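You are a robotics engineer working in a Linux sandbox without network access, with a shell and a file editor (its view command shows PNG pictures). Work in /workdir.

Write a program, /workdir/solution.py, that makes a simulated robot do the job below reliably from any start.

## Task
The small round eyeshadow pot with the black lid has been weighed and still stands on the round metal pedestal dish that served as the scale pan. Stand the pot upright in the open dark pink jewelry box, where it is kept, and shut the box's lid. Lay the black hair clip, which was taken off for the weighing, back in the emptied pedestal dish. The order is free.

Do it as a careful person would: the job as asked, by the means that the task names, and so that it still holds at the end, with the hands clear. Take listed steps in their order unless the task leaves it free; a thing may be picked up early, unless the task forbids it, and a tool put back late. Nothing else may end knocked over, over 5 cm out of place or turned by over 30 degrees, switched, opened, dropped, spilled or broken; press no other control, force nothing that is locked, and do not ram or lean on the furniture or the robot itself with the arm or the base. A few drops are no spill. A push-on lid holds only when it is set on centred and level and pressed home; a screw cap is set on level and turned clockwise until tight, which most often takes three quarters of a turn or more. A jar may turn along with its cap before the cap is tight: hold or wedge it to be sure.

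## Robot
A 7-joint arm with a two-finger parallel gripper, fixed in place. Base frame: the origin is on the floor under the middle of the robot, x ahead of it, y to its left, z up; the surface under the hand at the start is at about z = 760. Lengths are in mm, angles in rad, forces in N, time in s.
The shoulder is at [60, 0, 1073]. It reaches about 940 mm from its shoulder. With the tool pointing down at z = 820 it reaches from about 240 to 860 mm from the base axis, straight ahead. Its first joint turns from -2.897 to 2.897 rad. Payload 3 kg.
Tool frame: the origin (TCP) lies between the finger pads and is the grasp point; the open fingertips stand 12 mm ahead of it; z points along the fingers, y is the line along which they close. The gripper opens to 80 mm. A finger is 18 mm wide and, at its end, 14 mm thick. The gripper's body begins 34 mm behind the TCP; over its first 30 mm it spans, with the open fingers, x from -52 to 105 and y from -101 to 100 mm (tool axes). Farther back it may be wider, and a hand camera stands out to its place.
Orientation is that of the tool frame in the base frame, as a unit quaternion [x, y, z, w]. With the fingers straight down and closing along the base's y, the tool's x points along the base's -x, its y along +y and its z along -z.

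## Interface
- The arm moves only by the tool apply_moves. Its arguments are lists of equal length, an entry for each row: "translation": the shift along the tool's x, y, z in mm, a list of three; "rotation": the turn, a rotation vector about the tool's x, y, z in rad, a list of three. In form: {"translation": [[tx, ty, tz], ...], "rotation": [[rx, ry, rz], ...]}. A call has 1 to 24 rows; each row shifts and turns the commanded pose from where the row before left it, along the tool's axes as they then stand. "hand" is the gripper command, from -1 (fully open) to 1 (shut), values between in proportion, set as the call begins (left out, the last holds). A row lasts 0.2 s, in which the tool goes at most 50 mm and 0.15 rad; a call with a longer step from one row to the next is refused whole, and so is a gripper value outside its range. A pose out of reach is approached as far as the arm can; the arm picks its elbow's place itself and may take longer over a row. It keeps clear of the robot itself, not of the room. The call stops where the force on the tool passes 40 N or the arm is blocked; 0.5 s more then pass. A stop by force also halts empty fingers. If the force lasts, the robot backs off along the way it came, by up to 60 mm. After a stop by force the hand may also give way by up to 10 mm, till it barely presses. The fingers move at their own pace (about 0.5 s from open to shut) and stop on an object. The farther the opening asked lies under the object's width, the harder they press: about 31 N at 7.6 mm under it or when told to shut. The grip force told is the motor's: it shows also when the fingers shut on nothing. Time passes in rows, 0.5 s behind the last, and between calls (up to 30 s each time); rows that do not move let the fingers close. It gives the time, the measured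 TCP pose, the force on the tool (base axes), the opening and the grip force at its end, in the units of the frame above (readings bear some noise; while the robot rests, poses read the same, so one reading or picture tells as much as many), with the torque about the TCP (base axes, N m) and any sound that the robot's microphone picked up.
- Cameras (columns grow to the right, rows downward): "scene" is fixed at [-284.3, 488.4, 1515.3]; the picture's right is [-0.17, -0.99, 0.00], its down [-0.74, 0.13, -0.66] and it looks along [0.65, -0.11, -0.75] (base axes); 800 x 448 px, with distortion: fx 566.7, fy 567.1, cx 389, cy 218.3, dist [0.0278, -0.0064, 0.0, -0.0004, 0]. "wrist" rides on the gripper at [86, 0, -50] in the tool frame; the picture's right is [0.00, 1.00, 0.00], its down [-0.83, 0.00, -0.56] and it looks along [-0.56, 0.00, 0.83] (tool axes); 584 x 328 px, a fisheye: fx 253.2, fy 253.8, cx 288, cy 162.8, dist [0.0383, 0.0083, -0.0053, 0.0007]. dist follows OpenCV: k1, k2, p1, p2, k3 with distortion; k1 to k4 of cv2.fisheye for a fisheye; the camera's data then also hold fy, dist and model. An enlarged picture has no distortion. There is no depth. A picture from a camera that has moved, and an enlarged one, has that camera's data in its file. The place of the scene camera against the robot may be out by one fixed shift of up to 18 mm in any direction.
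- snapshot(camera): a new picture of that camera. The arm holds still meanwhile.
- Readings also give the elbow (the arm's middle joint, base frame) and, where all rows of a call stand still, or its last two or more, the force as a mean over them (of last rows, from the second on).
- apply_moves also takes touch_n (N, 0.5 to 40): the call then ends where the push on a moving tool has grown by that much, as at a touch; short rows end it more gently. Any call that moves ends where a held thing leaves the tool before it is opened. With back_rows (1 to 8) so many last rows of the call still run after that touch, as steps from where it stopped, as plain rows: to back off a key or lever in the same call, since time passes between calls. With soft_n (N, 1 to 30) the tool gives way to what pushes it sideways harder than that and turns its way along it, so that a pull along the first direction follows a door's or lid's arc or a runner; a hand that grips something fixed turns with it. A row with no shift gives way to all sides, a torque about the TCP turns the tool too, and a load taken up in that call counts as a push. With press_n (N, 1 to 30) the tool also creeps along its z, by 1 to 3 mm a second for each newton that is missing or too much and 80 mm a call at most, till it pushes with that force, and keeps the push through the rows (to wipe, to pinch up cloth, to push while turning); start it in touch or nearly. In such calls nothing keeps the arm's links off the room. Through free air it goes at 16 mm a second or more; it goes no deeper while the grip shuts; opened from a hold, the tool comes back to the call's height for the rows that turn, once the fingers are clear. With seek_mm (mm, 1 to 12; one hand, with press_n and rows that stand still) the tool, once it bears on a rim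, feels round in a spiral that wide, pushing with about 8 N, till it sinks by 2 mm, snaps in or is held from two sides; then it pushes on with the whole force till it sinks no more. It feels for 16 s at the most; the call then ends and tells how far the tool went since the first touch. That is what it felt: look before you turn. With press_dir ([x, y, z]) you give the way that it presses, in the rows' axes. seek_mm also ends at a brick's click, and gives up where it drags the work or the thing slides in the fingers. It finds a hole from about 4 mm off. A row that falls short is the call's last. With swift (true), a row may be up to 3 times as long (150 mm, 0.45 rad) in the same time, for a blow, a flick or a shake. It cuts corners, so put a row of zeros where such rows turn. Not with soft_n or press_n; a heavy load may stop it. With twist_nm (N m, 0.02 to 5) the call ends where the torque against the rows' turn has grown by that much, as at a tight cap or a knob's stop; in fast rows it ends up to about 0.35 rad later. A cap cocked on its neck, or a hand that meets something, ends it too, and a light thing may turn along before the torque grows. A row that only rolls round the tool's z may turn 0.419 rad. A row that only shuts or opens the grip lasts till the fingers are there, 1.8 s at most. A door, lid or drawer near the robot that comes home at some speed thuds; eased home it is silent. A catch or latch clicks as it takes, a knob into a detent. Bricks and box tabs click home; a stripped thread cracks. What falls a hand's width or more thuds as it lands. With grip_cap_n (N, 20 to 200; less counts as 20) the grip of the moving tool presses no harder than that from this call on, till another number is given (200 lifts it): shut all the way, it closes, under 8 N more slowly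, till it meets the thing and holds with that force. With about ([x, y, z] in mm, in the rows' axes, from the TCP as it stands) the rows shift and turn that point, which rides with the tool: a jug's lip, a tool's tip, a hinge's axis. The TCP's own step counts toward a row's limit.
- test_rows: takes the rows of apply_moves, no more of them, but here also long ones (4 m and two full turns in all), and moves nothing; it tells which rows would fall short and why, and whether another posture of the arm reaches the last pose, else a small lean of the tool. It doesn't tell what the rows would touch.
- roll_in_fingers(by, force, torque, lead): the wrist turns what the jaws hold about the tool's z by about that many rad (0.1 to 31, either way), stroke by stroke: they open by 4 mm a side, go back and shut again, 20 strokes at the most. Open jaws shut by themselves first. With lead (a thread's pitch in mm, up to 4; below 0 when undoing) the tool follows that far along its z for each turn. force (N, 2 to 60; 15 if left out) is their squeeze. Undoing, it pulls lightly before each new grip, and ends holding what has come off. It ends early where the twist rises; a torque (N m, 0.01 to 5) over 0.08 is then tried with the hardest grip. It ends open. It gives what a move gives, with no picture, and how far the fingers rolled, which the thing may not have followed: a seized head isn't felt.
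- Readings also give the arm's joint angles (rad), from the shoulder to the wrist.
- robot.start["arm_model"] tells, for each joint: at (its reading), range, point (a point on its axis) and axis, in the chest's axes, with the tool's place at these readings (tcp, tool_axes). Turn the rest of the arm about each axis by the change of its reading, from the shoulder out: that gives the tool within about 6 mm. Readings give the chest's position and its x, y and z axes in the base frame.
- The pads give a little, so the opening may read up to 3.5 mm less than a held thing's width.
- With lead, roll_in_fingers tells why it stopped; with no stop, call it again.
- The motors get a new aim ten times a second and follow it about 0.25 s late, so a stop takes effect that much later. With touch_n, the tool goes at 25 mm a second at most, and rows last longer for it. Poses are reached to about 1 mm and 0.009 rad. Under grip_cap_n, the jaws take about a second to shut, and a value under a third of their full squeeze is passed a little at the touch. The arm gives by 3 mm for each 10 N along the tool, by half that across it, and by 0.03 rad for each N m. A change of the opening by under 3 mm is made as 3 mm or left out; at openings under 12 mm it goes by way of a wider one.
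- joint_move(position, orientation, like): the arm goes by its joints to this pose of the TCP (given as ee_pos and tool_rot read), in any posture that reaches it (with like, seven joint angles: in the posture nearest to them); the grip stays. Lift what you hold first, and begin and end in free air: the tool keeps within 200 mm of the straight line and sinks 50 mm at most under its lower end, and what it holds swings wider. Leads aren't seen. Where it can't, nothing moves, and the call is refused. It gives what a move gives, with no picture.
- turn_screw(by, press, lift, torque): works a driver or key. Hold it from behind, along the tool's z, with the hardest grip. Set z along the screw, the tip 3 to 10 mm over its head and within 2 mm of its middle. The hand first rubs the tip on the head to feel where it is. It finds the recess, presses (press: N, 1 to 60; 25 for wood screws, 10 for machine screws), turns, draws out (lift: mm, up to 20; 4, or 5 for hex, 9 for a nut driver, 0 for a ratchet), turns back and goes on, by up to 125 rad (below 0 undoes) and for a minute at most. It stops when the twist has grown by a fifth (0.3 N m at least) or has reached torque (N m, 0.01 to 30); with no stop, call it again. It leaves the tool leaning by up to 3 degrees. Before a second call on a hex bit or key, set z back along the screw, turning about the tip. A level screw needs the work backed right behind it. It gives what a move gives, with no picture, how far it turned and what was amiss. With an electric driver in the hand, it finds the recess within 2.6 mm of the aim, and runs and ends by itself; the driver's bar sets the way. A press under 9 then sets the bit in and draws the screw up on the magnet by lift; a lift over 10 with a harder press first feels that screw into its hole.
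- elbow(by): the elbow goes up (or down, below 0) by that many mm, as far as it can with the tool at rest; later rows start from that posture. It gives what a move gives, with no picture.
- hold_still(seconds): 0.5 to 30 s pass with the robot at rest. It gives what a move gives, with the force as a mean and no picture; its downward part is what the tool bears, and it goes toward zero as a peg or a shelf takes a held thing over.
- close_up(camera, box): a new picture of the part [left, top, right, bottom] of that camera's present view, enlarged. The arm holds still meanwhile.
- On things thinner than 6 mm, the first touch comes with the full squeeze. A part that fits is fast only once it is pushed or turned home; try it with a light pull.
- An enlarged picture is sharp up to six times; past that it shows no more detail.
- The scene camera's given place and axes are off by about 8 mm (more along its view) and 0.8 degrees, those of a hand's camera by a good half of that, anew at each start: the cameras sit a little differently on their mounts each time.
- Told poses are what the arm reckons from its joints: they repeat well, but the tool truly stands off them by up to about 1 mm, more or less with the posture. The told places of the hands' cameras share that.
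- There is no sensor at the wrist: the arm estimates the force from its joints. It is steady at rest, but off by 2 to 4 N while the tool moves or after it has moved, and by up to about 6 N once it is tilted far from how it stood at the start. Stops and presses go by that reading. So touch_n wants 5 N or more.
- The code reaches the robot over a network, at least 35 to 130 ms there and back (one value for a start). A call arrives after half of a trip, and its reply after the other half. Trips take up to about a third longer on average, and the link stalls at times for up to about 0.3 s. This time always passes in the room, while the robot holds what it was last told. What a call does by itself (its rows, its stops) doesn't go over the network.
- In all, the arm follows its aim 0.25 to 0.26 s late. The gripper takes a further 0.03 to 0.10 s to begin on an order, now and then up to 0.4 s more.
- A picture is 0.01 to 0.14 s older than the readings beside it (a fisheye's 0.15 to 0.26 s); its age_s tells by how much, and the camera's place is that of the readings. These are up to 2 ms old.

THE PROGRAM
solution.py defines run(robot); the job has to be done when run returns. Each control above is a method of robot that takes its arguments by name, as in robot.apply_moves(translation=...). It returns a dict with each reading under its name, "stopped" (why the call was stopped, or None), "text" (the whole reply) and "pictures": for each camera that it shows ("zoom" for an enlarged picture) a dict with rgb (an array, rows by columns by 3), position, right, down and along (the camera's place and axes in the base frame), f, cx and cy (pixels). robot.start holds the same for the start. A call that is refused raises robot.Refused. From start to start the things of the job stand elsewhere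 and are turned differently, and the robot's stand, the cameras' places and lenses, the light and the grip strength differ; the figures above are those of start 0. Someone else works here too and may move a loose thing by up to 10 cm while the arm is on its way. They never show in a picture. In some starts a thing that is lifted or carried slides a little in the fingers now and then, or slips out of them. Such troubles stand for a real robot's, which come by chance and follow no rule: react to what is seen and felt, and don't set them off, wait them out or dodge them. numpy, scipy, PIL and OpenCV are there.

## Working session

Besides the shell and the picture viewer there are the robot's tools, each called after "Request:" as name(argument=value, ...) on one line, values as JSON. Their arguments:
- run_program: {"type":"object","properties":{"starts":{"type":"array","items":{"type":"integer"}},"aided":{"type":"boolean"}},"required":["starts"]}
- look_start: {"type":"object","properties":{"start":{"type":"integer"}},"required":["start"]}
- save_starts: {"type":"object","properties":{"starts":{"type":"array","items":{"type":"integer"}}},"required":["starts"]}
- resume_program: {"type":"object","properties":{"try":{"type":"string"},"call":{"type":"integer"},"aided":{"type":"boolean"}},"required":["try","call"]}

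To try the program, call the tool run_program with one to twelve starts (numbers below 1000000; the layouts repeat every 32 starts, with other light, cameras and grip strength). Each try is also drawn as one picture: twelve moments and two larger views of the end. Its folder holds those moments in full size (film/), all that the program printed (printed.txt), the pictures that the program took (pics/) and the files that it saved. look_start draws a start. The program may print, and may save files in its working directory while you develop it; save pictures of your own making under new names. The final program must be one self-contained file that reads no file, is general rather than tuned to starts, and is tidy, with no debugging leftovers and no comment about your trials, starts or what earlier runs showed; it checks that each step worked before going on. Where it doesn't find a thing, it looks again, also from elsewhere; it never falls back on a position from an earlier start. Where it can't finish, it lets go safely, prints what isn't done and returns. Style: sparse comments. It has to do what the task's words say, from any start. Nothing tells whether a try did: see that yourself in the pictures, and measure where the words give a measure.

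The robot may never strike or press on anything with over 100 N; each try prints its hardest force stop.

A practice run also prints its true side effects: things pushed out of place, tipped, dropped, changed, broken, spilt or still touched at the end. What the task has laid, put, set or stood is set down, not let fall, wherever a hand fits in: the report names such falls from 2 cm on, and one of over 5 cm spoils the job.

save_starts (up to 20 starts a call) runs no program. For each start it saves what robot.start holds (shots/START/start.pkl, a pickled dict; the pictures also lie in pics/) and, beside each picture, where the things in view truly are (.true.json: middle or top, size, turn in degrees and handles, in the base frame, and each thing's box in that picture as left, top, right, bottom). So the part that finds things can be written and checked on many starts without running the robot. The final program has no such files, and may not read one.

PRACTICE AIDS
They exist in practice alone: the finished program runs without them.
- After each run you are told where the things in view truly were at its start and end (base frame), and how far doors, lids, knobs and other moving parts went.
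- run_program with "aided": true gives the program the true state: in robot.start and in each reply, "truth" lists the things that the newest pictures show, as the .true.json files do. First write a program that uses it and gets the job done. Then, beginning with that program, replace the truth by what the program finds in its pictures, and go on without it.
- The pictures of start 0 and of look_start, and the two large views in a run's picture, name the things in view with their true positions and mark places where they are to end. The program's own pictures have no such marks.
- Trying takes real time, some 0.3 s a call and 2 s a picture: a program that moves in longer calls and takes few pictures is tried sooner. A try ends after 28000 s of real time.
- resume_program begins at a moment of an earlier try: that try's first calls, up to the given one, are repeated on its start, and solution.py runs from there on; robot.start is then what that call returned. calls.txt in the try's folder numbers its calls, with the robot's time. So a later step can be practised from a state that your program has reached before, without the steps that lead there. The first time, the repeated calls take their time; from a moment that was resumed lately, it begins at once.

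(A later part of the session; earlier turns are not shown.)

```bash
cd /workdir; cat dev/p3_task.py
```

```text
# ---------------------------------------------------------------- ways to do each step

POT_GAP = 59.0
# The grasp point stands this far above the pot's top, so that the fingers hold its lid.
POT_GRIP = 1.0
TURNING = np.radians(np.arange(-30, 51, 5))


def from_above(poses, *distances, back=Z):
    return np.stack([shifted(poses, distance * back) for distance in distances], 1)


def ways_back(room, thing, axes, slant):
    """Straight up or back along the fingers, and the cost of taking the thing out that way."""
    back = np.where(slant[:, None], -axes[..., 2], Z)
    clear = np.min([room(thing.balls()[:, :3] + distance * back[:, None]) for distance in (20, 45, 70)], (0, 2))
    return back, 3 * slant + 10 * np.clip(5 - clear, 0, 10)


def backward(stroke):
    """The way back along a stroke, for each millimetre of height."""
    return (stroke[0] - stroke[-1])[:3] / (stroke[0] - stroke[-1])[2]


def turn_cost(arm, poses):
    return np.abs(arm.unwound(poses[:, None])[:, 0, 3] - arm.pose[3])


def viewing(arm, room, target, watch, height, yaw=None):
    """Hand poses about this high over the table from which its camera sees the watched points."""
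    turn, pitch, back, rise = grid(np.radians(np.arange(0, 360, 20)), np.radians([0, -15, 15]),
                                   (0, 60, 120), (0, 50, 110))
    place = on_table(target) + (height + rise)[:, None] * Z - back[:, None] * heading(turn)
    poses = make_pose(place, hand_axes(turn, pitch))
    costs = 2 * turn_cost(arm, poses) if yaw is None else 10 * np.abs(wrap(turn - yaw))
    costs += 20 * np.abs(pitch) + back / 30 + rise / 10 + np.maximum(length(place[:, :2]) - 700, 0) / 5
    return Task(poses[:, None], costs, [room], np.vstack([hand_balls(arm.gap), arm.load]), 15, 30, watch)


def upright_pitch(up):
    """The hand's pitch at which a pot with this axis (in the hand's axes) stands upright."""
    return np.arctan2(up[..., 0], -up[..., 2])


def pitches_for_box(arm, room):
    """The cost of standing the pot in the box, for each pitch at which it may be taken."""
    costs = {}
    for pitch in np.radians([0, -7, 7, -14, 14, -21, 21]):
        up = Z @ hand_axes(0.0, pitch)
        best = arm.rank(pot_setting(room, Pot(-up * (POT_GRIP + POT_HEIGHT / 2), up), [pitch]), count=1)
        costs[pitch] = best[0][0] if best else 200.0
        if costs[pitch] < 10:
            break
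    return costs


def pot_gripping(arm, room, pot, pitch_costs):
    """By its top if it is level; on its side across its axis, so that the hand can right it."""
    if pot.level:
        yaws, alongs, rises = np.radians(np.arange(0, 360, 10)), [0], [POT_HEIGHT / 2 + POT_GRIP]
    else:
        yaws, alongs, rises = np.arctan2(pot.up[1], pot.up[0]) + np.array([0, np.pi]), (5, -2), (1, 4, 7)
    yaw, pitch, roll, along, rise, slant = grid(yaws, pitch_costs, np.radians([0, -12, 12, -18, 18]),
                                                alongs, rises, (0, 1))
    axes = hand_axes(yaw, pitch, roll)
    poses = make_pose(pot.centre + np.outer(along, pot.up) + np.outer(rise, Z), axes)
    needed = upright_pitch(pot.up @ axes)
    back, costs = ways_back(room, pot, axes, slant)
    costs += (np.array([pitch_costs[key] for key in pitch]) + 40 * np.abs(roll) + (rise - along) / 3
              + 25 * np.abs(needed - np.clip(needed, *TURNING[[0, -1]])) + turn_cost(arm, poses))
    return Task(from_above(poses, 75, 50, 25, 0, back=back), costs, [room], hand_balls(POT_GAP), 1.5, 8, pot.top())


def pot_righting(arm, room, held):
    """Sets the pot in the middle of the dish, turned as far toward upright as the hand can."""
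    yaw, pitch = grid(np.radians(np.arange(0, 360, 15)), TURNING)
    axes = hand_axes(yaw, pitch)
    tilt, height = stance(axes @ held.up)
    poses = make_pose(room.dish + (DISH_FLOOR + height[:, None]) * Z - axes @ held.centre, axes)
    return Task(from_above(poses, 60, 30, 0), 40 * tilt + turn_cost(arm, poses), [room], hand_balls(POT_GAP), 2, 6)


def pot_setting(room, held, pitches):
    """The hand is longer than the box, so it rolls until one end dips in and the pot's edge is down."""
    box = room.box
    flip, roll, pitch, out, along, drop = grid(
        (0, np.pi), np.radians([0, -10, 10, -14, 14, -18, 18]), pitches,
        (-28, -14, 0, 10, 20, 30), (30, 36, 42, 47), (0, 3, 6, 9, 12, 16, 22, 30))
    axes = hand_axes(box.yaw + flip, pitch, roll)
    tilt, height = stance(axes @ held.up)
    height += drop
    side = np.where(roll * np.cos(flip) > 0, -1, 1)
    centre = box.world(np.stack([out, along * side, BOX_WALL + height], -1))
    poses = make_pose(centre - axes @ held.centre, axes)
    fall = height - POT_HEIGHT / 2
    costs = (fall + drop) / 2 + 2 * np.maximum(fall - 15, 0) + 100 * np.maximum(tilt - 0.37, 0)
    return Task(from_above(poses, 110, 70, 30, 0), costs, [room], hand_balls(55), 3, 6)


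def lid_pushing(arm, room):
    """Shut fingers go behind the lid's free edge and follow its arc, leaning out where it is far."""
    box = room.box
    yaw, lean, along, depth = grid(np.radians(np.arange(0, 360, 20)) + box.yaw,
                                   np.radians([0, 15, 28, 38, 46]), (0, -45, 45, -75, 75), (17, 9))
    on_tab = (along == 0) & (depth < 17)
    spots = np.column_stack([LID_LENGTH + TAB_LENGTH * on_tab - depth, along, np.full(len(yaw), LID_THICK + 45)])
    outward = np.cross(heading(arm.model.bearing(box.foot)), Z)
    boxes = [replace(box, lid=angle) for angle in np.linspace(box.lid, max(box.lid - 1.0, 0.1), 6)]
    reaches = np.array([length(state.on_lid(spots) - arm.model.points[0]) for state in boxes])
    leans = lean * np.maximum(1 - (reaches.max(0) - reaches) / 140, 0)
    steps, fingers = [], finger_balls(0)
    for state, leaning in zip(boxes, leans):
        axes = turned(outward, leaning) @ hand_axes(yaw)
        poses = make_pose(state.on_lid(spots + np.outer(10 * np.sin(leaning), X)) - TIP * axes[..., 2], axes)
        normal = state.on_lid(Z) - state.on_lid(0 * Z)
        for _ in range(5):
            poses = shifted(poses, -hand_clearance(state.lid_distance, poses, fingers)[:, None] * normal)
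        if not steps:
            behind = shifted(poses, 14 * normal)
            steps = [shifted(behind, 45 * Z), shifted(behind, 22 * Z), behind]
        steps.append(poses)
    steps.append(shifted(steps[-1], 40 * Z))
    strokes = np.stack(steps, 1)
    strokes[..., 3] = np.unwrap(strokes[..., 3])
    rooms = [replace(room, box=state) for state in boxes[:1] * 3 + boxes + boxes[-1:]]
    costs = 12 * lean + np.abs(along) / 25 + (17 - depth) / 2 + turn_cost(arm, steps[0])
    return Task(strokes, costs, rooms, PALM, 6, 20)


def lid_pressing(arm, room):
    yaw, lean, along = grid(np.radians(np.arange(0, 360, 30)) + room.box.yaw, np.radians([0, 10, 20, 30]),
                            (0, -35, 35))
    outward = np.cross(heading(arm.model.bearing(room.box.foot)), Z)
    axes = turned(outward, lean) @ hand_axes(yaw)
    spots = np.column_stack([np.full(len(yaw), LID_LENGTH - 18), along, np.full(len(yaw), LID_THICK)])
    poses = make_pose(replace(room.box, lid=0.0).on_lid(spots), axes)
    poses = shifted(poses, -TIP * axes[..., 2] + 10 * np.sin(lean)[:, None] * Z)
    costs = 25 * lean + np.abs(along) / 15 + turn_cost(arm, poses)
    return Task(from_above(poses, 70, 25, 0), costs, [room], PALM, 5, 20)


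def clip_gripping(arm, room, clip, span):
    """By its sides, if need be askew, so that it turns into the jaws; or, with its length as span, by its ends."""
    skews, alongs = (np.arange(-40, 41, 10), (0, -7, 7)) if span < CLIP_LENGTH else ((80, 90, 100), [0])
    flip, skew, pitch, along, slant = grid((0, np.pi), np.radians(skews), np.radians(np.arange(-36, 49, 12)),
                                           alongs, (0, 1))
    axes = hand_axes(clip.yaw + flip + skew, pitch)
    # Pitched fingers pinch the clip with their lower corners.
    corner = 9 * np.clip(pitch / 0.6, -1, 1)
    tips = (clip.centre + np.outer(along, heading(clip.yaw))
            + np.outer((10 - np.abs(corner)) * np.sin(np.abs(pitch)) - CLIP_HEIGHT / 2, Z))
    poses = make_pose(tips - TIP * axes[..., 2] + corner[:, None] * axes[..., 0], axes)
    back, costs = ways_back(room, clip, axes, slant)
    costs += 15 * np.abs(skew - skew.mean()) + 12 * np.abs(pitch) + np.abs(along) / 3 + turn_cost(arm, poses)
    # The fingertips go down till they touch the surface, so they are left out.
    balls = hand_balls(span + 25)
    return Task(from_above(poses, 105, 70, 35, 0, back=back), costs, [replace(room, floor=TABLE - 50)],
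                balls[balls[:, 2] < 6], 4, 15, clip.outline())


def clip_laying(arm, room, grip):
    """At the lean that took the clip, or at less if the dish has no room for that."""
    yaw, share = grid(np.radians(np.arange(0, 360, 15)), (1, 0.65))
    axes = rotation(np.outer(share, [*grip.stroke[-1, 4:], 0])) @ hand_axes(grip.stroke[-1, 3])
    axes = turned(Z, yaw) @ axes
    poses = make_pose(room.dish + (DISH_FLOOR + CLIP_HEIGHT / 2) * Z - axes @ grip.thing.centre, axes)
    costs = 30 * (1 - share) + turn_cost(arm, poses)
    return Task(from_above(poses, 45, 25, 0), costs, [room], PALM, 5, 20, dish_ring(room.dish))


# ---------------------------------------------------------------- the job

SIGHT = 275.0
ALONG_PADS = X + Z
# Turn about the robot, distance from it, and the camera's heading from straight outward.
LOOKOUTS = ((0, 450, 0), (0, 600, 1.6), (0, 600, -1.6), (-0.4, 500, 0), (0.4, 500, 0),
            (-0.7, 560, -1.0), (0.7, 560, 1.0))


@dataclass
class Grip:
    """A thing in the hand's axes, the opening that held it and the stroke that took it."""
    thing: object
    gap: float
    stroke: np.ndarray


class Job:
    def __init__(self, robot):
        self.arm = Arm(robot)
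        self.eyes = Eyes(robot, self.arm)
        self.room = Room()
        self.ahead = min(self.arm.model.bearing(self.arm.pose), HOME[0])
        self.pot = self.clip = self.pot_width = None
        self.grip = self.laid = self.last_place = None
        self.bound_for_box = self.latched = False

    # Moving

    def look_at(self, target, watch, height=SIGHT, yaw=None):
        self.arm.approach(self.room, viewing(self.arm, self.room, target, watch, height, yaw))

    def line_up(self, plan, look):
        """Goes to the start of the best stroke and looks again; returns the corrected stroke."""
        for _ in range(4):
            task = plan()
            index = self.arm.approach(self.room, task)
            try:
                look()
            except Trouble:
                # What the hand's camera cannot see from here stays as it was seen before.
                if task.watch is None or self.arm.unseen(self.room, self.arm.pose[None], task.watch)[0] < 0.3:
                    raise
            stroke = plan().strokes[index]
            change = stroke[-1] - task.strokes[index, -1]
            if length(change[:3]) < 6 and abs(wrap(change[3])) < 0.08:
                return stroke
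        raise Trouble('the thing does not stay where it was seen')

    def lower(self, stroke, spare=0.0):
        """Follows the stroke down till a touch; returns how far above its end the hand stopped."""
        if self.arm.move([*stroke[:-1], shifted(stroke[-1], 5 * backward(stroke))], step=10, touch_n=8)['arrived']:
            self.arm.move(shifted(stroke[-1], -spare * backward(stroke)), step=0.6, touch_n=6)
        return self.arm.position[2] - stroke[-1, 2]

    def rise_to(self, z, back=Z):
        for _ in range(3):
            left = z - self.arm.pose[2]
            if left > 3:
                self.arm.move([shifted(self.arm.pose, height * back) for height in (min(left, 4), left)], step=12)

    def let_go(self, gap, stroke):
        self.arm.set_gap(gap)
        self.grip, self.arm.load = None, NO_LOAD
        self.rise_to(stroke[0, 2], backward(stroke))

    def close_on(self, stroke, low, high, spare=0.0):
        """Goes down and shuts the fingers on something of this width."""
        self.laid, opening = None, self.arm.gap
        short = self.lower(stroke, spare)
        if self.arm.reply['stopped'] and stroke[-1, 2] > TABLE + DISH_FLOOR:
            # Fingers that shut while they touch the dish would drag it along.
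            self.arm.move(shifted(self.arm.pose, 2.8 * Z))
        if short > 3.5 or not low < self.arm.set_gap(0) < high or self.arm.reply['stopped']:
            self.let_go(opening, stroke)
            raise Trouble('the fingers did not get hold of the thing')

    def lift(self, thing, stroke):
        self.grip, self.arm.load = Grip(thing, self.arm.gap, stroke), thing.balls()
        self.rise_to(self.arm.pose[2] + 45, backward(stroke))
        self.check_hold()

    def check_hold(self):
        if self.grip and self.arm.gap < 0.6 * self.grip.gap:
            self.grip, self.arm.load, self.last_place = None, NO_LOAD, self.arm.position
            raise Trouble('the thing slipped out of the fingers')

    def release(self, gap, stroke):
        self.check_hold()
        self.laid = self.arm.position + self.arm.axes @ self.grip.thing.centre
        self.let_go(gap, stroke)

    # Looking

    def outlooks(self):
        """Pictures from where the hand is, then from other places."""
        yield [self.eyes.scene(), self.eyes.wide()]
        for turn, distance, yaw in LOOKOUTS:
            try:
                self.look_at(distance * heading(self.ahead + turn), None, SIGHT + 60, self.ahead + turn + yaw)
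            except Trouble:
                self.check_hold()
                continue
            yield [self.eyes.wide()]

    def box_from(self, view, near=None):
        """Takes the box's state from this picture if it shows that well."""
        patch, last = pink_patch(view, near), self.room.box
        if patch is None:
            return False
        if last is None or last.lid > 1.5:
            box = patch.search(np.radians(np.arange(0, 360, 15)), [LID_OPEN])
        else:
            box = patch.search(last.yaw + np.radians([-40, -20, 0, 20, 40]), [0.04, 0.8, 1.3, LID_OPEN])
        if patch.match(box) < (0.6 if near is None else 0.8) or not in_reach(box.foot):
            return False
        self.room.box = box
        return True

    def measure_box(self):
        for turn in (None, 1.6, 1.6):
            box = self.room.box
            self.look_at(box.foot, box.corners(), SIGHT + 15, turn and self.arm.pose[3] + turn)
            if self.box_from(self.eyes.wide(), box.foot) and length(self.room.box.foot - box.foot) < 40:
                return True
        return False

    def find_box(self):
        if self.room.box is not None and self.measure_box():
            return
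        for views in self.outlooks():
            if any(self.box_from(view) for view in views) and self.measure_box():
                return
        raise Trouble('the box is not in sight')

    def check_box(self):
        """From close by the box is only partly seen, so it is measured anew if it seems to have moved."""
        known = self.room.box
        patch = pink_patch(self.eyes.wide(), known.foot)
        if patch is not None:
            seen = patch.fit(known, (8, 2), 0.05)
            if patch.match(seen) > 0.75 and length(seen.corners() - known.corners()).max() < 10:
                return
        self.rise_to(TABLE + 200)
        self.find_box()

    def see_dish(self):
        """Looks from where the hand is; returns the picture and the rim's pixels."""
        view = self.eyes.close(self.room.dish + DISH_RIM * Z, DISH_RADIUS + 25)
        seen = dish_rim(view, self.room.dish, 25, darkness=0.4)
        if seen is None:
            view = self.eyes.wide()
            seen = dish_rim(view, self.room.dish, 120)
        if seen is None:
            raise Trouble('the dish is not where it was')
        self.room.dish = seen[0]
        return view, view.project(seen[1])

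    def view_dish(self, yaw=None):
        self.look_at(self.room.dish, dish_ring(self.room.dish), SIGHT, yaw)
        return self.see_dish()

    def find_dish(self):
        known = [] if self.room.dish is None else [self.room.dish]
        for self.room.dish in chain(known, (place for views in self.outlooks() for place in dish_places(views))):
            try:
                return self.view_dish()
            except Trouble:
                self.check_hold()
        self.room.dish = known[0] if known else None
        raise Trouble('the dish is not in sight')

    def dish_views(self):
        """Pictures of the dish from two sides, since a glint may hide what lies in it."""
        yield self.find_dish()[0]
        yield self.view_dish(self.arm.pose[3] + 1.6)[0]

    def in_dish(self, clip):
        return length(clip.centre - self.room.dish - DISH_FLOOR * Z) < 45

    def floor_under(self, point):
        if self.room.box.covers(point):
            return on_table(point) + (BOX_RIM + LID_THICK if self.latched else BOX_WALL) * Z
        in_dish = length((point - self.room.dish)[:2]) < DISH_RADIUS and point[2] > TABLE + DISH_FLOOR - 10
        return on_table(point) + in_dish * DISH_FLOOR * Z

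    def pots_at(self, point, half):
        return pot_sightings(self.eyes.close(point, half + 27), self.floor_under(point), half)

    def see_pot(self):
        """A pot on its side shows too little of its outline from close by, so it stays as seen from above."""
        if self.pot.level:
            view = self.eyes.close(self.pot.centre, 55)
            score, pot = PotSearch(view, self.floor_under(self.pot.centre), 28).level()
            if score < 0.46:
                raise Trouble('the pot is not where it was')
            self.pot.centre = pot.centre

    def pots_in_box(self):
        self.find_box()
        box = self.room.box
        view = self.eyes.close(box.foot + BOX_WALL * Z, 125)
        return [pair for along in (-48, 0, 48) for pair in pot_sightings(view, box.world([0, along, BOX_WALL]), 42)
                if box.covers(pair[1].centre)]

    def pot_places(self):
        """Dark patches on the table, and the ground that the dish hides from above."""
        last = self.room.dish if self.last_place is None else self.last_place
        hidden = sorted(self.room.dish + circle(85, 6), key=self.room.box.body_distance)
        for views in self.outlooks():
            hints = likeliest(pair for view in views for pair in pot_hints(view, last))
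            yield from [hint.centre for hint in hints if self.room(hint.centre) > 0][:2] + hidden

    def pot_searches(self):
        """Looks where the pot was put, then in the dish and the box, then all over the table."""
        if self.laid is not None:
            sightings = list(self.pots_at(self.laid, 28))
            self.find_box()
            yield sightings
        for view in self.dish_views():
            yield pot_sightings(view, self.room.dish + DISH_FLOOR * Z, 36)
        yield self.pots_in_box()
        checked = []
        for place in map(on_table, self.pot_places()):
            if not self.room.box.covers(place) and all(length(place - other) > 25 for other in checked):
                checked.append(place)
                with suppress(Trouble):
                    self.look_at(place, Pot(place + POT_HEIGHT / 2 * Z, Z).top(), 190)
                    yield self.pots_at(place, 50)

    def find_pot(self):
        for sightings in self.pot_searches():
            for pot in likeliest(sightings):
                self.pot, self.last_place = pot, pot.centre
                return
        raise Trouble('the pot is not in sight')

    def see_clip(self):
        floor = self.clip.centre - CLIP_HEIGHT / 2 * Z
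        seen = likeliest(clip_sightings(self.eyes.close(self.clip.centre, 55), floor, 60, 0.6))
        if not seen:
            raise Trouble('the clip is not where it was')
        turn = wrap(2 * (seen[0].yaw - self.clip.yaw)) / 2
        self.clip = Clip(seen[0].centre, self.clip.yaw + turn)

    def clip_places(self):
        if self.clip is not None:
            for view in self.dish_views():
                sightings = clip_sightings(view, self.room.dish + DISH_FLOOR * Z, 70, 0.6)
                yield from likeliest(pair for pair in sightings if self.in_dish(pair[1]))
        lid = self.room.box.foot + (BOX_RIM + LID_THICK) * Z
        for views in self.outlooks():
            sightings = []
            for view in views:
                sightings += clip_sightings(view, TABLE * Z + 500 * heading(self.ahead), 560, 1.5)
                sightings += [pair for pair in clip_sightings(view, lid, 130, 1.5)
                              if self.latched and self.room.box.covers(pair[1].centre)]
            yield from [clip for clip in likeliest(sightings) if self.room(clip.centre) > 0][:2]

    def find_clip(self):
        for self.clip in self.clip_places():
            with suppress(Trouble):
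                if self.laid is None or length(self.clip.centre - self.laid) > 15:
                    self.look_at(self.clip.centre, self.clip.outline(), self.clip.centre[2] - TABLE + 170)
                    self.see_clip()
                return
        raise Trouble('the clip is not in sight')

    # The steps; each tells whether its aim is met, and is called again if not.

    def survey(self):
        if self.arm.model.bearing(self.arm.pose) > 1.5:
            self.arm.go_home()
        # The dish is spotted first, since the arm may hide it once it is over the box.
        self.room.dish = next(dish_places(next(self.outlooks())), None)
        if self.room.box is None:
            self.find_box()
        self.find_dish()
        outward = self.arm.model.bearing(self.room.dish)
        rims = [self.view_dish(outward + turn) for turn in (-1.3, 0.2, 1.7)]
        self.eyes.mount, self.room.dish = calibrate(rims, self.room.dish)
        self.find_box()
        self.ahead = self.arm.model.bearing((self.room.box.foot + self.room.dish) / 2)
        return True

    def direct_pitches(self):
        """The pitches and their costs if the pot can be taken so that it goes straight into the box."""
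        if self.pot.upright:
            costs = pitches_for_box(self.arm, self.room)
            if self.arm.rank(pot_gripping(self.arm, self.room, self.pot, costs), count=1):
                return costs
        return None

    def take_pot(self):
        """The pot's lid is wider than its body, so the opening tells if it stands upside down."""
        arm, direct = self.arm, self.direct_pitches()
        pitch_costs = direct or dict(zip(TURNING, 4 * np.abs(TURNING)))
        arm.set_gap(POT_GAP)
        stroke = self.line_up(lambda: pot_gripping(arm, self.room, self.pot, pitch_costs), self.see_pot)
        self.close_on(stroke, 39, 49)
        self.pot_width = self.pot_width or arm.gap
        if self.pot.upright and arm.gap < self.pot_width - 1:
            self.pot.up = -Z
            self.let_go(POT_GAP, stroke)
            self.take_pot()
        else:
            self.bound_for_box = bool(direct)
            up = self.pot.up @ arm.axes * ALONG_PADS
            self.lift(Pot((self.pot.centre - arm.position) @ arm.axes * ALONG_PADS, up / length(up)), stroke)

    def right_pot(self):
        task = pot_righting(self.arm, self.room, self.grip.thing)
        stroke = task.strokes[self.arm.approach(self.room, task)]
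        self.check_hold()
        if not -8 < self.lower(stroke, 9) < 12:
            raise Trouble("the pot did not meet the dish's floor")
        self.release(POT_GAP, stroke)

    def set_pot_in_box(self):
        held = self.grip.thing
        pitches = upright_pitch(held.up) + np.radians([0, -6, 6])
        stroke = self.line_up(lambda: pot_setting(self.room, held, pitches), self.check_box)
        self.check_hold()
        if self.lower(stroke) > 9:
            raise Trouble('the hand met something on its way into the box')
        self.release(55, stroke)

    def stow_pot(self):
        if self.grip:
            self.find_box()
            self.find_dish()
        else:
            self.find_pot()
            if self.pot.level and self.room.box.covers(self.pot.centre):
                if self.laid is None:
                    print('The pot fell into the box, too deep to be taken again; it may be upside down.')
                return True
            self.take_pot()
        if self.bound_for_box:
            self.set_pot_in_box()
        else:
            self.right_pot()
        return False

    def shut_lid(self):
        arm = self.arm
        arm.set_gap(0)
        self.find_box()
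        if self.room.box.lid > 0.2:
            stroke = self.line_up(lambda: lid_pushing(arm, self.room), self.check_box)
            if not arm.move(stroke[:3], step=10, touch_n=8)['arrived']:
                raise Trouble('the hand met something behind the lid')
            self.room.box = replace(self.room.box, lid=1.2)
            arm.shunned.append(arm.goal)
            arm.move(stroke[3:], step=8, touch_n=25)
            self.rise_to(stroke[2, 2] + 30)
            return False
        stroke = self.line_up(lambda: lid_pressing(arm, self.room), self.check_box)
        if self.lower(stroke, 4) > 12:
            raise Trouble('the hand met something above the lid')
        reply = arm.reply
        for _ in range(12):
            if 'click' in reply['text'] or reply['ft_force'][2] > 32:
                break
            reply = arm.move(shifted(arm.pose, -2.5 * Z))
        self.latched = 'click' in reply['text']
        if not self.latched:
            self.rise_to(stroke[1, 2])
            self.latched = abs(self.lower(stroke[1:], 4)) < 2.2
        self.rise_to(stroke[0, 2])
        return self.latched

    def clip_span(self):
        """The clip's width or else its length, whichever the hand has room to grip; or None."""
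        for span in (CLIP_WIDTH, CLIP_LENGTH):
            if self.arm.rank(clip_gripping(self.arm, self.room, self.clip, span), count=1):
                return span
        return None

    def take_clip(self):
        arm, span = self.arm, self.clip_span() or CLIP_WIDTH
        arm.set_gap(span + 25)
        stroke = self.line_up(lambda: clip_gripping(arm, self.room, self.clip, span), self.see_clip)
        self.close_on(stroke, 4, span + 5, spare=4)
        centre = (self.clip.centre - arm.position) @ arm.axes * ALONG_PADS
        self.lift(Clip(centre, np.pi / 2 if arm.gap > 30 else 0.0), stroke)

    def lay_clip(self):
        if self.grip:
            self.find_dish()
        else:
            self.find_clip()
            if self.in_dish(self.clip):
                if self.laid is not None:
                    return True
                if not self.clip_span():
                    print('The clip fell into the dish, too near its wall to be taken again.')
                    return True
            self.take_clip()
        stroke = self.line_up(lambda: clip_laying(self.arm, self.room, self.grip), self.see_dish)
        self.check_hold()
        if not -3.5 < self.lower(stroke, 4) < 10:
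            raise Trouble("the clip did not meet the dish's floor")
        self.release(self.arm.gap + 14, stroke)
        return False

    def attempt(self, step, tries=16):
        self.laid = None
        for _ in range(tries):
            try:
                if step():
                    return True
            except (Trouble, ValueError, self.arm.robot.Refused) as trouble:
                print(f'{step.__name__}: {trouble}')
                self.arm.shunned.append(self.arm.goal)
                self.recover()
        self.put_back()
        return False

    def recover(self):
        self.rise_to(TABLE + 170)
        with suppress(Trouble):
            self.check_hold()
        if twist(self.arm.joints) > 0.4:
            self.rise_to(TABLE + 330)
            self.arm.go_home()

    def put_back(self):
        """Sets a thing that is still held down where it was taken, or else on what lies below."""
        if self.grip:
            arm, stroke = self.arm, self.grip.stroke
            try:
                arm.approach(self.room, Task(stroke[None], np.zeros(1), [self.room], PALM, 0, 1))
            except Trouble:
                stroke = np.array([arm.pose, shifted(arm.pose, (TABLE + TIP - arm.pose[2]) * Z)])
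            self.lower(stroke)
            self.let_go(arm.gap + 14, stroke)


def run(robot):
    job = Job(robot)
    found = job.attempt(job.survey, 5)
    stowed = found and job.attempt(job.stow_pot)
    shut = stowed and job.attempt(job.shut_lid)
    laid = stowed and job.attempt(job.lay_clip)
    job.rise_to(TABLE + 220)
    for done, what in ((stowed, 'the pot is not in the box'), (shut, "the box's lid is not shut"),
                       (laid, 'the clip is not in the dish')):
        if not done:
            print(f'Not done: {what}.')
```

```bash
cd /workdir; cat runs/049_start26/printed.txt; ls runs/049_start26; cat runs/049_start26/log.txt | cut -c1-200 | head -150; cat dev/x_slip.py
```

```text
stow_pot: the arm stopped on its way (staged)
lay_clip: the arm stopped on its way (staged)
calls.txt
film
film.png
joints.txt
log.txt
pics
printed.txt
solution.py
w002.pkl
w004.pkl
w006.pkl
w008.pkl
w010.pkl
w012.pkl
w014.pkl
w016.pkl
w018.pkl
w021.pkl
w031.pkl
w034.pkl
w036.pkl
w037.pkl
w039.pkl
w041.pkl
w043.pkl
w045.pkl
w047.pkl
w049.pkl
w051.pkl
w053.pkl
w055.pkl
w058.pkl
w064.pkl
w069.pkl
w071.pkl
w074.pkl
w076.pkl
w082.pkl
w084.pkl
w094.pkl
w096.pkl
w099.pkl
w109.pkl
w111.pkl
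w113.pkl
w115.pkl
w118.pkl
w124.pkl
w130.pkl
[4 t0] box_from True [608.8 412.8] 13.8 lid 100
[6 t4] box_from True [596.  423.4] 14.2 lid 100
[8 t10] see_dish [592.7 -40.7] 65
[10 t13] see_dish [592.  -43.6] 60
[12 t17] see_dish [592.7 -40.2] 67
[14 t21] see_dish [588.2 -39.9] 72
[16 t26] box_from True [596.5 419.9] 373.9 lid 100
[16 t26] survey [590.2 -41.7] [-1.5 -3.3  7.1] [0.1 0.  0. ]
[18 t32] see_dish [590.6 -41.9] 70
[18 t32] find_pot Pot(centre=array([590.6, -41.1, 846.5]), up=array([0., 0., 1.]))
[21 t41] see_pot Pot(centre=array([589. , -40.3, 846.5]), up=array([0., 0., 1.]))
[23 t48] lower short -0.2 at [589.3 -39.9 859.8] [60.  12.1 -7. ] gap 58.9 f [2.3, 1.9, -2.8]
[24 t49] close_on 43.8 z 859.7
STAGED pot [602.3, 357.0, 912.6]
[28 t59] stow_pot TROUBLE the arm stopped on its way (staged)
[31 t64] see_dish [590.5 -42. ] 71
[34 t73] see_dish [590.8 -41.8] 59
[36 t79] box_from True [597.  421.2] 374.2 lid 100
[55 t111] find_pot Pot(centre=array([637.6, 309.4, 772.5]), up=array([0., 0., 1.]))
[58 t124] see_pot Pot(centre=array([638.4, 311. , 772.5]), up=array([0., 0., 1.]))
[60 t131] lower short -0.4 at [639.2 310.7 785.6] [-81.5  11.8  14. ] gap 59.5 f [0.7, -0.3, -0.5]
[61 t132] close_on 43.2 z 787.1
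[64 t141] check_box None [597.  421.2] 374.2 lid 100
[66 t148] lower short 0.5 at [619.1 457.1 822.5] [14.2 -3.4 13.5] gap 43.2 f [-0.7, -0.7, 1.2]
[68 t153] stow_pot False
[71 t155] box_from True [596.7 421.5] 14.4 lid 100
[71 t155] find_pot Pot(centre=array([616.9, 463.4, 777.5]), up=array([0., 0., 1.]))
[71 t155] stow_pot True
[74 t159] box_from True [597. 421.] 14.2 lid 100
[76 t164] check_box None [597. 421.] 14.2 lid 100
[79 t176] shut_lid False
[82 t180] box_from True [598.3 420.2] 13.9 lid 3
[84 t183] check_box None [598.3 420.2] 13.9 lid 3
call 86 stopped in row 11: the force on the tool changed by as much as was asked; the commanded pose now lies on the r
[86 t189] lower short 4.7 at [643.7 431.7 878.7] [13.9 -0.1 -0.2] gap 0.0 f [-0.6, 0.4, 1.0]
call 90 heard: click
[92 t197] shut_lid True
[96 t201] see_clip [492.8 277.7 763.5] 30
[99 t204] see_clip [492.2 277.9 763.5] 30
call 101 stopped in row 9: the force on the tool changed by as much as was asked; the commanded pose now lies on the ro
[101 t212] lower short 0.5 at [491.8 277.7 772.5] [30.   0.4 -0. ] gap 35.8 f [-0.1, -0.2, 1.4]
[102 t213] close_on 10.2 z 772.5
call 105 heard: thud
STAGED clip [553.5, 175.9, 883.0]
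[106 t220] lay_clip TROUBLE the arm stopped on its way (staged)
[109 t225] see_dish [590.1 -42. ] 68
[111 t229] see_dish [590.1 -42. ] 68
[115 t234] see_clip [544.7 223.9 763.5] 39
[118 t240] see_clip [544.7 225.  763.5] 39
call 120 stopped in row 14: the force on the tool changed by as much as was asked; the commanded pose now lies on the r
[120 t248] lower short 0.2 at [545.2 224.6 772.2] [38.8 -0.   0.1] gap 35.8 f [0.9, -0.6, 1.0]
[121 t250] close_on 10.2 z 772.2
[124 t256] see_dish [588.5 -40.6] 52
call 126 stopped in row 10: the force on the tool changed by as much as was asked; the commanded pose now lies on the r
[126 t261] lower short -0.1 at [588.7 -39.3 846.1] [8.9 0.2 0.2] gap 10.2 f [0.3, -0.4, 0.7]
[128 t264] lay_clip False
[130 t267] see_dish [590.3 -41.6] 68
[130 t267] lay_clip True
def slipping(robot):
    real = robot.apply_moves; g = np.random.default_rng(int(abs(robot.start['joint angles'][0]) * 1e4 + abs(robot.start['ee_pos'][0]) * 10)); st = dict(gap=80, hand=-1, pot=0, clip=0)
    def moves(translation, rotation, **k):
        st['hand'] = k.get('hand', st['hand']); what = 'pot' if st['gap'] > 38 else 'clip'
        far = np.cumsum(length(np.array(translation)[:, :2]))
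        if st['hand'] == 1 and 5 < st['gap'] < 50 and not k and far[-1] > 100 and st[what] < 1:
            st[what] += 1; n = max(1, int(np.searchsorted(far, g.uniform(0.25, 0.8 if what == 'pot' else 0.95) * far[-1])))
            real(translation=translation[:n], rotation=rotation[:n])
            real(translation=translation[n:n + 2], rotation=rotation[n:n + 2], hand=1 - (st['gap'] + 14) / 40)
            r = real(translation=[[0, 0, 0]] * 3, rotation=[[0, 0, 0]] * 3, hand=1); LOG('STAGED', what, r['ee_pos'])
            r = {**r, 'stopped': 'staged'}
        else: r = real(translation=translation, rotation=rotation, **k)
        st['gap'] = r['finger_gap']; return r
    return moves
def run(robot):
    global SPY
    SPY = Spy(robot); SPY.apply_moves = slipping(type('R', (), dict(start=robot.start, apply_moves=staticmethod(SPY.__getattr__('apply_moves')))))
    old = Job.attempt; Job.attempt = lambda self, step, tries=7: old(self, step, tries)
    _run(SPY)
```

```bash
cd /workdir; cat dev/p0_head.py dev/p1_motion.py
```

```text
"""Put the eyeshadow pot in the jewelry box, shut the lid, lay the hair clip in the dish."""
from contextlib import suppress
from dataclasses import dataclass, replace
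from itertools import chain, product

import cv2
import numpy as np
from scipy import ndimage, optimize
from scipy.spatial.transform import Rotation

# Sizes in mm; heights are above the table.
TABLE = 760.0
BOX_HALF = np.array([65.0, 95.0])
BOX_WALL, BOX_RIM = 5.0, 85.0
HINGE = np.array([-67.0, 0.0, BOX_RIM])
LID_LENGTH, LID_THICK, TAB_LENGTH, LID_OPEN = 132.0, 17.0, 12.0, np.radians(100)
DISH_RADIUS, DISH_RIM, DISH_FLOOR = 65.0, 93.0, 74.0
POT_RADIUS, POT_HEIGHT = 22.5, 25.0
CLIP_LENGTH, CLIP_WIDTH, CLIP_HEIGHT = 52.0, 11.0, 7.0
TIP = 12.0
NEAR, FAR = 320.0, 880.0
MAST, MAST_RADIUS = np.array([-155.0, 168.0]), 25.0

X, Y, Z = np.eye(3)
DOWN = np.diag([-1.0, 1.0, -1.0])


class Trouble(Exception):
    """A step did not work out."""


# ---------------------------------------------------------------- geometry

def rotation(vector):
    vector = np.asarray(vector, float)
    return Rotation.from_rotvec(vector.reshape(-1, 3)).as_matrix().reshape(vector.shape + (3,))


def turned(axis, angle):
    return rotation(np.multiply.outer(angle, axis))


def wrap(angle):
    return (angle + np.pi) % (2 * np.pi) - np.pi


def length(vector):
    return np.sqrt(np.einsum('...i,...i', vector, vector))


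def heading(angle):
    return np.stack([np.cos(angle), np.sin(angle), np.zeros_like(angle)], -1)


def circle(radius, count):
    return radius * heading(np.arange(count) * 2 * np.pi / count)


def grid(*values):
    return np.array(list(product(*values)), float).T


def hand_axes(yaw, pitch=0.0, roll=0.0):
    """Fingers down at this yaw, then rolled about the hand's x and pitched about its y."""
    return turned(Z, yaw) @ DOWN @ turned(X, roll) @ turned(Y, pitch)


def make_pose(position, axes):
    """A pose is (x, y, z, yaw, lean about x, lean about y), which interpolates well."""
    lean = np.cross(-Z, axes[..., 2])
    size = length(lean)[..., None]
    lean = lean * np.arctan2(size, -axes[..., 2, 2, None]) / np.maximum(size, 1e-9)
    level = rotation(-lean) @ axes @ DOWN
    yaw = np.arctan2(level[..., 1, 0], level[..., 0, 0])[..., None]
    shape = np.broadcast_shapes(np.shape(position)[:-1], yaw.shape[:-1])
    return np.concatenate([np.broadcast_to(part, shape + part.shape[-1:])
                           for part in (np.asarray(position, float), yaw, lean[..., :2])], -1)


def pose_axes(pose):
    lean = np.concatenate([pose[..., 4:], np.zeros_like(pose[..., :1])], -1)
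    return rotation(lean) @ turned(Z, pose[..., 3]) @ DOWN


def shifted(pose, shift):
    pose = np.array(pose)
    pose[..., :3] += shift
    return pose


def between(start, end, steps):
    """Poses from just after start up to end, along the last axis but one."""
    part = np.arange(1, steps + 1)[:, None] / steps
    return start[..., None, :] + part * (end - start)[..., None, :]


def camera_axes(picture):
    return np.column_stack([picture[name] for name in ('right', 'down', 'along')])


def on_table(point):
    return np.array([point[0], point[1], TABLE])


def in_reach(points):
    return (length(points[..., :2]) > NEAR) & (length(points[..., :2]) < FAR)


def block_distance(points, low, high):
    low, high = np.asarray(low, float), np.asarray(high, float)
    over = np.abs(points - (low + high) / 2) - (high - low) / 2
    return length(np.maximum(over, 0)) + np.minimum(over.max(-1), 0)


@dataclass
class Box:
    """The box's own x points out of its front, its y along the hinge."""
    foot: np.ndarray
    yaw: float
    lid: float = LID_OPEN

    def local(self, points):
        return (points - self.foot) @ turned(Z, self.yaw)

    def world(self, points):
        return np.asarray(points, float) @ turned(Z, self.yaw).T + self.foot

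    def on_lid(self, points):
        """From the lid's axes (out from the hinge, along it, through the lid) to the base frame."""
        return self.world(np.asarray(points, float) @ turned(Y, -self.lid).T + HINGE)

    def corners(self):
        rim = grid((-BOX_HALF[0], BOX_HALF[0]), (-BOX_HALF[1], BOX_HALF[1]), [BOX_RIM + 2]).T
        return np.vstack([self.world(rim), self.on_lid(grid([LID_LENGTH + 2], (-90, 90), (0, LID_THICK)).T)])

    def covers(self, point):
        return (np.abs(self.local(point)[:2]) < BOX_HALF).all()

    def body_distance(self, points):
        p, inner = self.local(points), BOX_HALF - BOX_WALL
        solid = block_distance(p, [*-BOX_HALF, 0], [*BOX_HALF, BOX_RIM])
        return np.maximum(solid, -block_distance(p, [*-inner, BOX_WALL], [*inner, 1000]))

    def lid_distance(self, points):
        p = (self.local(points) - HINGE) @ turned(Y, -self.lid)
        slab = block_distance(p, [0, -BOX_HALF[1], 0], [LID_LENGTH, BOX_HALF[1], LID_THICK])
        return np.minimum(slab, block_distance(p, [LID_LENGTH, -21, 6], [LID_LENGTH + TAB_LENGTH, 21, 13]))


@dataclass
class Pot:
    centre: np.ndarray
    up: np.ndarray

    @property
    def level(self):
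        return abs(self.up[2]) > 0.98

    @property
    def upright(self):
        return self.up[2] > 0.98

    def ring(self, radius, count):
        """Points round the pot's axis, from its middle."""
        across = Y if self.level else np.cross(Z, self.up)
        first = np.cross(self.up, across) / length(np.cross(self.up, across))
        return circle(radius, count) @ np.array([first, np.cross(self.up, first), self.up])

    def top(self):
        return self.centre + POT_HEIGHT / 2 * Z + circle(POT_RADIUS, 6)

    def balls(self):
        return np.array([(*(self.centre + point + side * (POT_HEIGHT / 2 - 2) * self.up), 3)
                         for point in self.ring(POT_RADIUS - 2, 16) for side in (-1, 1)])


def stance(up):
    """The tilt of a pot with this axis, and its middle's height over its lowest point."""
    tilt = np.arccos(np.clip(up[..., 2], -1, 1))
    return tilt, POT_RADIUS * np.sin(tilt) + POT_HEIGHT / 2 * np.abs(np.cos(tilt))


@dataclass
class Clip:
    centre: np.ndarray
    yaw: float

    def outline(self):
        return self.centre + grid((-32, 0, 32), (-9, 9), [2]).T @ turned(Z, self.yaw).T

    def balls(self):
        return np.array([(*(self.centre + step * heading(self.yaw)), 7) for step in range(-24, 25, 8)])


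def dish_ring(foot):
    return foot + (DISH_RIM + 2) * Z + circle(DISH_RADIUS + 2, 8)


def dish_distance(foot, points):
    p = points - foot
    p = np.stack([length(p[..., :2]), p[..., 2]], -1)
    bowl = block_distance(p, [-DISH_RADIUS - 1, 55], [DISH_RADIUS + 1, DISH_RIM])
    hollow = np.minimum(p[..., 1] - DISH_FLOOR, (p[..., 1] - DISH_FLOOR + 45 - p[..., 0]) / 1.42)
    return np.minimum(np.maximum(bowl, hollow), block_distance(p, [-42, 0], [42, 55]))


# ---------------------------------------------------------------- the arm's shape and motion

def outline(x, y, z, radius=3.0, spacing=8.0):
    """Small balls just inside a rectangle that spans these x and y ranges."""
    xs, ys = (np.linspace(a + radius, b - radius, 2 + int((b - a - 2 * radius) / spacing))
              for a, b in (x, y))
    return [(u, v, z, radius) for u, v in product(xs, ys)
            if u in (xs[0], xs[-1]) or v in (ys[0], ys[-1])]


def finger_balls(gap):
    balls = []
    for z, inner, outer in ((9, 0, 14), (3, 0, 14), (-3, 0, 15), (-12, 8, 20), (-21, 12, 26), (-30, 12, 26)):
        balls += outline((-10, 10), (gap / 2 + inner, gap / 2 + outer), z)
    return np.vstack([balls, np.multiply(balls, [1, -1, 1, 1])])


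def palm_balls():
    balls = []
    for z, x, y in ((-37, 20, 99), (-45, 23, 102), (-55, 25, 102), (-67, 27, 102),
                    (-80, 30, 104), (-94, 32, 106), (-108, 32, 106)):
        balls += outline((-x, x), (-y, y), z, spacing=8 if z > -60 else 14)
    for z in (-48, -62, -78, -96):
        balls += outline((-53, -28), (-15, 15), z)
    balls += [(x, 0, -93 + (x - 30) * 0.42, 8) for x in range(30, 80, 8)]
    balls += [(92, y, -65, 19) for y in (-5, 5)]
    balls += [(0, 0, z, 47) for z in (-125, -150, -175, -205, -245)]
    balls += [(0, -50, -132, 32), (0, -78, -128, 26), (0, 60, -122, 12), (0, 85, -120, 14)]
    return np.array(balls, float)


PALM = palm_balls()
# Along the forearm, along the wrist's axis, radius.
FOREARM = np.array([(0, 0, 46), (0, 40, 47), (0, 80, 47), (-45, 88, 40), (-90, 85, 40), (-135, 70, 44),
                    (-175, 40, 56), (-215, 0, 60), (-270, 0, 60), (-330, 0, 65)], float)
NO_LOAD = np.zeros((0, 4))
HOME = np.array([0.8, -0.35, 0.0, 2.28, 0.0, 1.21, 0.0])


def hand_balls(gap):
    return np.vstack([PALM, finger_balls(gap)])


def hand_clearance(distance, poses, balls):
    points = poses[..., None, :3] + balls[:, :3] @ np.swapaxes(pose_axes(poses), -1, -2)
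    return (distance(points) - balls[:, 3]).min(-1)


def least_change(jacobian, miss):
    normal = jacobian.transpose(0, 2, 1) @ jacobian + 2e-5 * np.eye(6)
    change = (jacobian @ np.linalg.solve(normal, miss[..., None]))[..., 0]
    return change / np.maximum(np.abs(change).max(-1, keepdims=True) / 0.5, 1)


def twist(joints):
    """How far the upper arm and the forearm are turned about their own axes."""
    return np.maximum(np.abs(joints[..., [2, 4]]) - (0.4, 1.3), 0).sum(-1)


def strain(joints):
    """How far the arm is overstretched, folded up or twisted."""
    return 3 * np.abs(joints[..., 3] - np.clip(joints[..., 3], 1.0, 2.65)) + twist(joints)


class Kinematics:
    def __init__(self, start):
        model, chest = start['arm_model'], np.array(start['chest position'])
        self.home, self.range = np.array(model['at']), np.array(model['range'])
        self.points = np.array(model['point']) + chest
        self.axes = np.array(model['axis']) / length(np.array(model['axis']))[:, None]
        self.tcp = np.array(start['ee_pos'], float)
        self.tool = Rotation.from_quat(start['tool_rot']).as_matrix()

    def forward(self, joints):
        turns = rotation((joints - self.home)[..., None] * self.axes)
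        frame, place, points, axes = np.eye(3), self.points[0], [], []
        for i, link in enumerate(np.diff([*self.points, self.tcp], axis=0)):
            frame = frame @ turns[..., i, :, :]
            points.append(np.broadcast_to(place, joints.shape[:-1] + (3,)))
            axes.append(frame @ self.axes[i])
            place = place + frame @ link
        return np.stack(points, -2), np.stack(axes, -2), place, frame @ self.tool

    def follow(self, joints, paths):
        """Joint angles along each path (paths by steps by pose) and whether the arm can follow it."""
        joints, goals = np.tile(joints, (len(paths), 1)), pose_axes(paths)
        able, track = np.ones(len(paths), bool), []
        for step in range(paths.shape[1]):
            for _ in range(7):
                points, axes, tcp, tool = self.forward(joints)
                turn = Rotation.from_matrix(goals[:, step] @ tool.transpose(0, 2, 1)).as_rotvec()
                miss = np.hstack([(paths[:, step, :3] - tcp) / 1000, turn])
                if (length(miss[able]) < 0.001).all():
                    break
                jac = np.concatenate([np.cross(axes, tcp[:, None] - points) / 1000, axes], -1)
                change = least_change(jac, miss)
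                last = np.clip(joints[:, 6] + change[:, 6], *self.range[6]) - joints[:, 6]
                at_end = np.abs(last - change[:, 6]) > 1e-9
                if at_end.any():
                    # With the last joint at its end, the elbow swings round instead.
                    rest = least_change(jac[:, :6], miss - jac[:, 6] * last[:, None])
                    change[at_end] = np.column_stack([rest, last])[at_end]
                joints = joints + change
                joints[:, 3] = np.maximum(joints[:, 3], 0.55)
            able &= length(miss) < 0.003
            track.append(joints)
        track = np.stack(track, 1)
        low, high = self.range[:, 0] + 0.06, self.range[:, 1] - 0.06
        low[[2, 3, 6]], high[[2, 6]] = (-1.1, 0.62, -np.inf), (1.1, np.inf)
        low, high = np.minimum(low, track[:, :1]), np.maximum(high, track[:, :1])
        return track, able & ((track >= low) & (track <= high)).all((1, 2))

    def clearance(self, distance, joints):
        points, axes, _, _ = self.forward(joints)
        centres = points[..., 4:5, :] + FOREARM[:, :2] @ axes[..., 4:6, :]
        return (distance(centres) - FOREARM[:, 2]).min(-1)

    def bearing(self, pose):
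        return np.arctan2(pose[..., 1] - self.points[0, 1], pose[..., 0] - self.points[0, 0])


class Arm:
    def __init__(self, robot):
        self.robot, self.model = robot, Kinematics(robot.start)
        self.note(robot.start)
        self.load, self.goal, self.shunned = NO_LOAD, self.pose, []
        picture = robot.start['pictures']['wrist']
        self.lens = (picture['position'] - self.position) @ self.axes
        self.lens_axes = self.axes.T @ camera_axes(picture)

    def note(self, reply, aim=None):
        self.reply, self.joints, self.gap = reply, np.array(reply['joint angles']), reply['finger_gap']
        self.position = np.array(reply['ee_pos'], float)
        self.axes = Rotation.from_quat(reply['tool_rot']).as_matrix()
        self.pose = make_pose(self.position, self.axes)
        if aim is not None:
            off = Rotation.from_matrix(self.axes.T @ pose_axes(aim)).magnitude()
            if length(aim[:3] - self.position) < 1.2 and off < 0.01:
                self.pose = aim
        return reply

    def move(self, poses, step=26.0, **options):
        """Goes through the poses; returns the last reply, whose 'arrived' tells if it got there."""
        poses = np.array(poses, float).reshape(-1, 6)
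        poses[:, 3] -= 2 * np.pi * np.round((poses[0, 3] - self.pose[3]) / (2 * np.pi))
        path = [self.pose]
        for pose in poses:
            change = pose - path[-1]
            steps = max(length(change[:3]) / step, length(change[3:]) / 0.13)
            if steps > 1e-6:
                path.extend(between(path[-1], pose, int(steps) + 1))
        path = np.array(path + path[-1:])
        axes = pose_axes(path)
        shifts = np.einsum('nij,ni->nj', axes[:-1], np.diff(path[:, :3], axis=0))
        turns = Rotation.from_matrix(axes[:-1].transpose(0, 2, 1) @ axes[1:]).as_rotvec()
        for first in range(0, len(shifts), 24):
            rows = slice(first, first + 24)
            reply = self.robot.apply_moves(translation=shifts[rows].tolist(),
                                           rotation=turns[rows].tolist(), **options)
            arrived = not reply['stopped'] and 'out of reach' not in reply['text']
            self.note(reply, path[1:][rows][-1] if arrived else None)
            if not arrived:
                break
        return {**reply, 'arrived': arrived}

    def set_gap(self, gap):
        still = [[0.0, 0.0, 0.0]] * 3
        self.note(self.robot.apply_moves(translation=still, rotation=still, hand=1 - gap / 40), self.pose)
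        return self.gap

    def swing_to(self, joints):
        _, _, place, axes = self.model.forward(joints)
        try:
            self.note(self.robot.joint_move(position=place.tolist(), like=joints.tolist(),
                                            orientation=Rotation.from_matrix(axes).as_quat().tolist()))
        except self.robot.Refused:
            return False
        return not self.reply['stopped']

    def go_home(self):
        """Takes a relaxed posture; an arm behind the stand's mast straightens up to get past it."""
        if not self.swing_to(HOME) and self.model.bearing(self.pose) > 1.6:
            way = np.array([self.joints, self.joints, HOME, HOME])
            way[:2, 0] += 0.5
            way[1:3, 3] = 0.7
            for joints in way:
                if not self.swing_to(joints):
                    break

    def unwound(self, strokes):
        """Gives each stroke the whole turns that keep the last joint inside its range."""
        first = strokes[:, 0]
        swing = wrap(self.model.bearing(first) - self.model.bearing(self.pose))
        last = self.joints[6] + swing - (first[:, 3] - self.pose[3])
        strokes = strokes.copy()
        turns = np.round((last - self.model.range[6].mean()) / (2 * np.pi))
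        strokes[..., 3] += 2 * np.pi * turns[:, None]
        return strokes

    def route(self, room, stroke, margin, slack):
        """The lowest short way to the stroke's first pose that the arm can go, or None."""
        goal, balls = stroke[0], np.vstack([PALM, finger_balls(self.gap), self.load])
        middle = (self.pose + goal) / 2
        ways = [np.vstack([self.pose, between(self.pose, goal, 4)])]
        costs = [0.0]
        for height, side in product((120, 160, 210, 270, 320), [0 * X, *circle(130, 8), *circle(260, 8)]):
            way = np.array([self.pose, self.pose, shifted(middle, side), goal, goal])
            way[1:4, 2] = np.maximum(way[1:4, 2], TABLE + height)
            ways.append(way)
            costs.append(length(np.diff(way[:, :3], axis=0)).sum() + 3 * height * (len(self.load) > 0))
        ways = np.array(ways)[np.argsort(costs)]
        ends = hand_clearance(room, np.array([self.pose, goal]), balls)
        for some in np.array_split(ways, [1, 8, 24, 48]):
            paths = np.concatenate([between(some[:, i], some[:, i + 1], steps)
                                    for i, steps in enumerate((6, 14, 14, 6))], 1)
            away = length(paths[:, :, None, :3] - [self.pose[:3], goal[:3]])
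            need = np.minimum(margin, (ends - 1.5 + 0.04 * away).min(-1))
            whole = np.concatenate([paths, np.broadcast_to(stroke, (len(some),) + stroke.shape)], 1)
            track, able = self.model.follow(self.joints, whole)
            forearm = self.model.clearance(room, track[:, :paths.shape[1]])
            able &= forearm.min(1) > min(2.0, self.model.clearance(room, self.joints) - 1)
            able &= strain(track).max(1) < strain(track[:, [0, paths.shape[1], -1]]).max(1) + slack
            for i in np.flatnonzero(able):
                if (hand_clearance(room, paths[i], balls) > need[i]).all():
                    return some[i]
        return None

    def unseen(self, room, poses, points):
        """The share of the points that the hand's camera would not see from each pose."""
        axes = pose_axes(poses)
        eye = (poses[:, :3] + axes @ self.lens)[:, None]
        x, y, z = np.moveaxis((points - eye) @ axes @ self.lens_axes, -1, 0)
        framed = (np.abs(np.arctan2(y, z) + 0.18) < 0.4) & (np.abs(np.arctan2(x, np.hypot(y, z))) < 0.75)
        open_air = [room(eye + part * (points - eye)) > 0 for part in np.linspace(0.05, 0.9, 24)]
        return 1 - (framed & np.all(open_air, 0)).mean(1)

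    def rank(self, task, count=12):
        """The task's best strokes by cost and clearance, as (cost, index) pairs."""
        strokes, costs = self.unwound(task.strokes), task.costs
        for pose in self.shunned:
            off = strokes[:, 0] - pose
            costs = costs + 4 * ((length(off[:, :3]) < 40) & (np.abs(wrap(off[:, 3])) < 0.6))
        best, order = [], np.argsort(costs, kind='stable')
        rooms = task.rooms * (strokes.shape[1] // len(task.rooms))
        for first in range(0, len(order), 300):
            some = order[first:first + 300]
            if len(best) >= count and costs[some[0]] > best[count - 1][0]:
                break
            clear = np.full(len(some), np.inf)
            for step in reversed(range(len(rooms))):
                clear = np.minimum(clear, hand_clearance(rooms[step], strokes[some, step], task.balls))
                some, clear = some[clear > task.least], clear[clear > task.least]
                if not len(some):
                    break
            else:
                paths = np.concatenate([between(self.pose, strokes[some, 0], 6), strokes[some, 1:]], 1)
                track, able = self.model.follow(self.joints, paths)
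                track = track[:, 5:]
                forearm = np.min([self.model.clearance(room, track[:, step])
                                  for step, room in enumerate(rooms)], 0)
                total = (costs[some] + 10 * np.maximum(1 - clear / task.want, 0)
                         + 10 * np.maximum(1 - forearm / 20, 0) + 10 * strain(track).max(1))
                if task.watch is not None:
                    total += 25 * self.unseen(rooms[0], strokes[some, 0], task.watch)
                able &= forearm > 3
                best = sorted(best + list(zip(total[able], some[able])))
        return best[:count]

    def approach(self, room, task):
        """Travels to the start of the task's best stroke and returns its index."""
        for limits, (_, index) in product(((18, 0.2), (4, 2.0)), self.rank(task)):
            way = self.route(room, self.unwound(task.strokes[index][None])[0], *limits)
            if way is not None:
                self.goal, reply = way[-1], self.move(way)
                if not reply['arrived']:
                    raise Trouble(f'the arm stopped on its way ({reply["stopped"] or "out of reach"})')
                return index
        raise Trouble('there is no clear way for the hand')


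@dataclass
class Task:
    """Ways to do a step: strokes (ways by poses), their costs, and the clearance that they need."""
    strokes: np.ndarray
    costs: np.ndarray
    rooms: list
    balls: np.ndarray
    least: float
    want: float
    watch: np.ndarray = None


@dataclass
class Room:
    """Distance from points to what the hand must not hit."""
    box: Box = None
    dish: np.ndarray = None
    floor: float = TABLE

    def __call__(self, points):
        distance = np.minimum(points[..., 2] - self.floor, length(points[..., :2] - MAST) - MAST_RADIUS)
        if self.box is not None:
            distance = np.minimum(distance, self.box.body_distance(points))
            distance = np.minimum(distance, self.box.lid_distance(points))
        if self.dish is not None:
            distance = np.minimum(distance, dish_distance(self.dish, points))
        return distance
```

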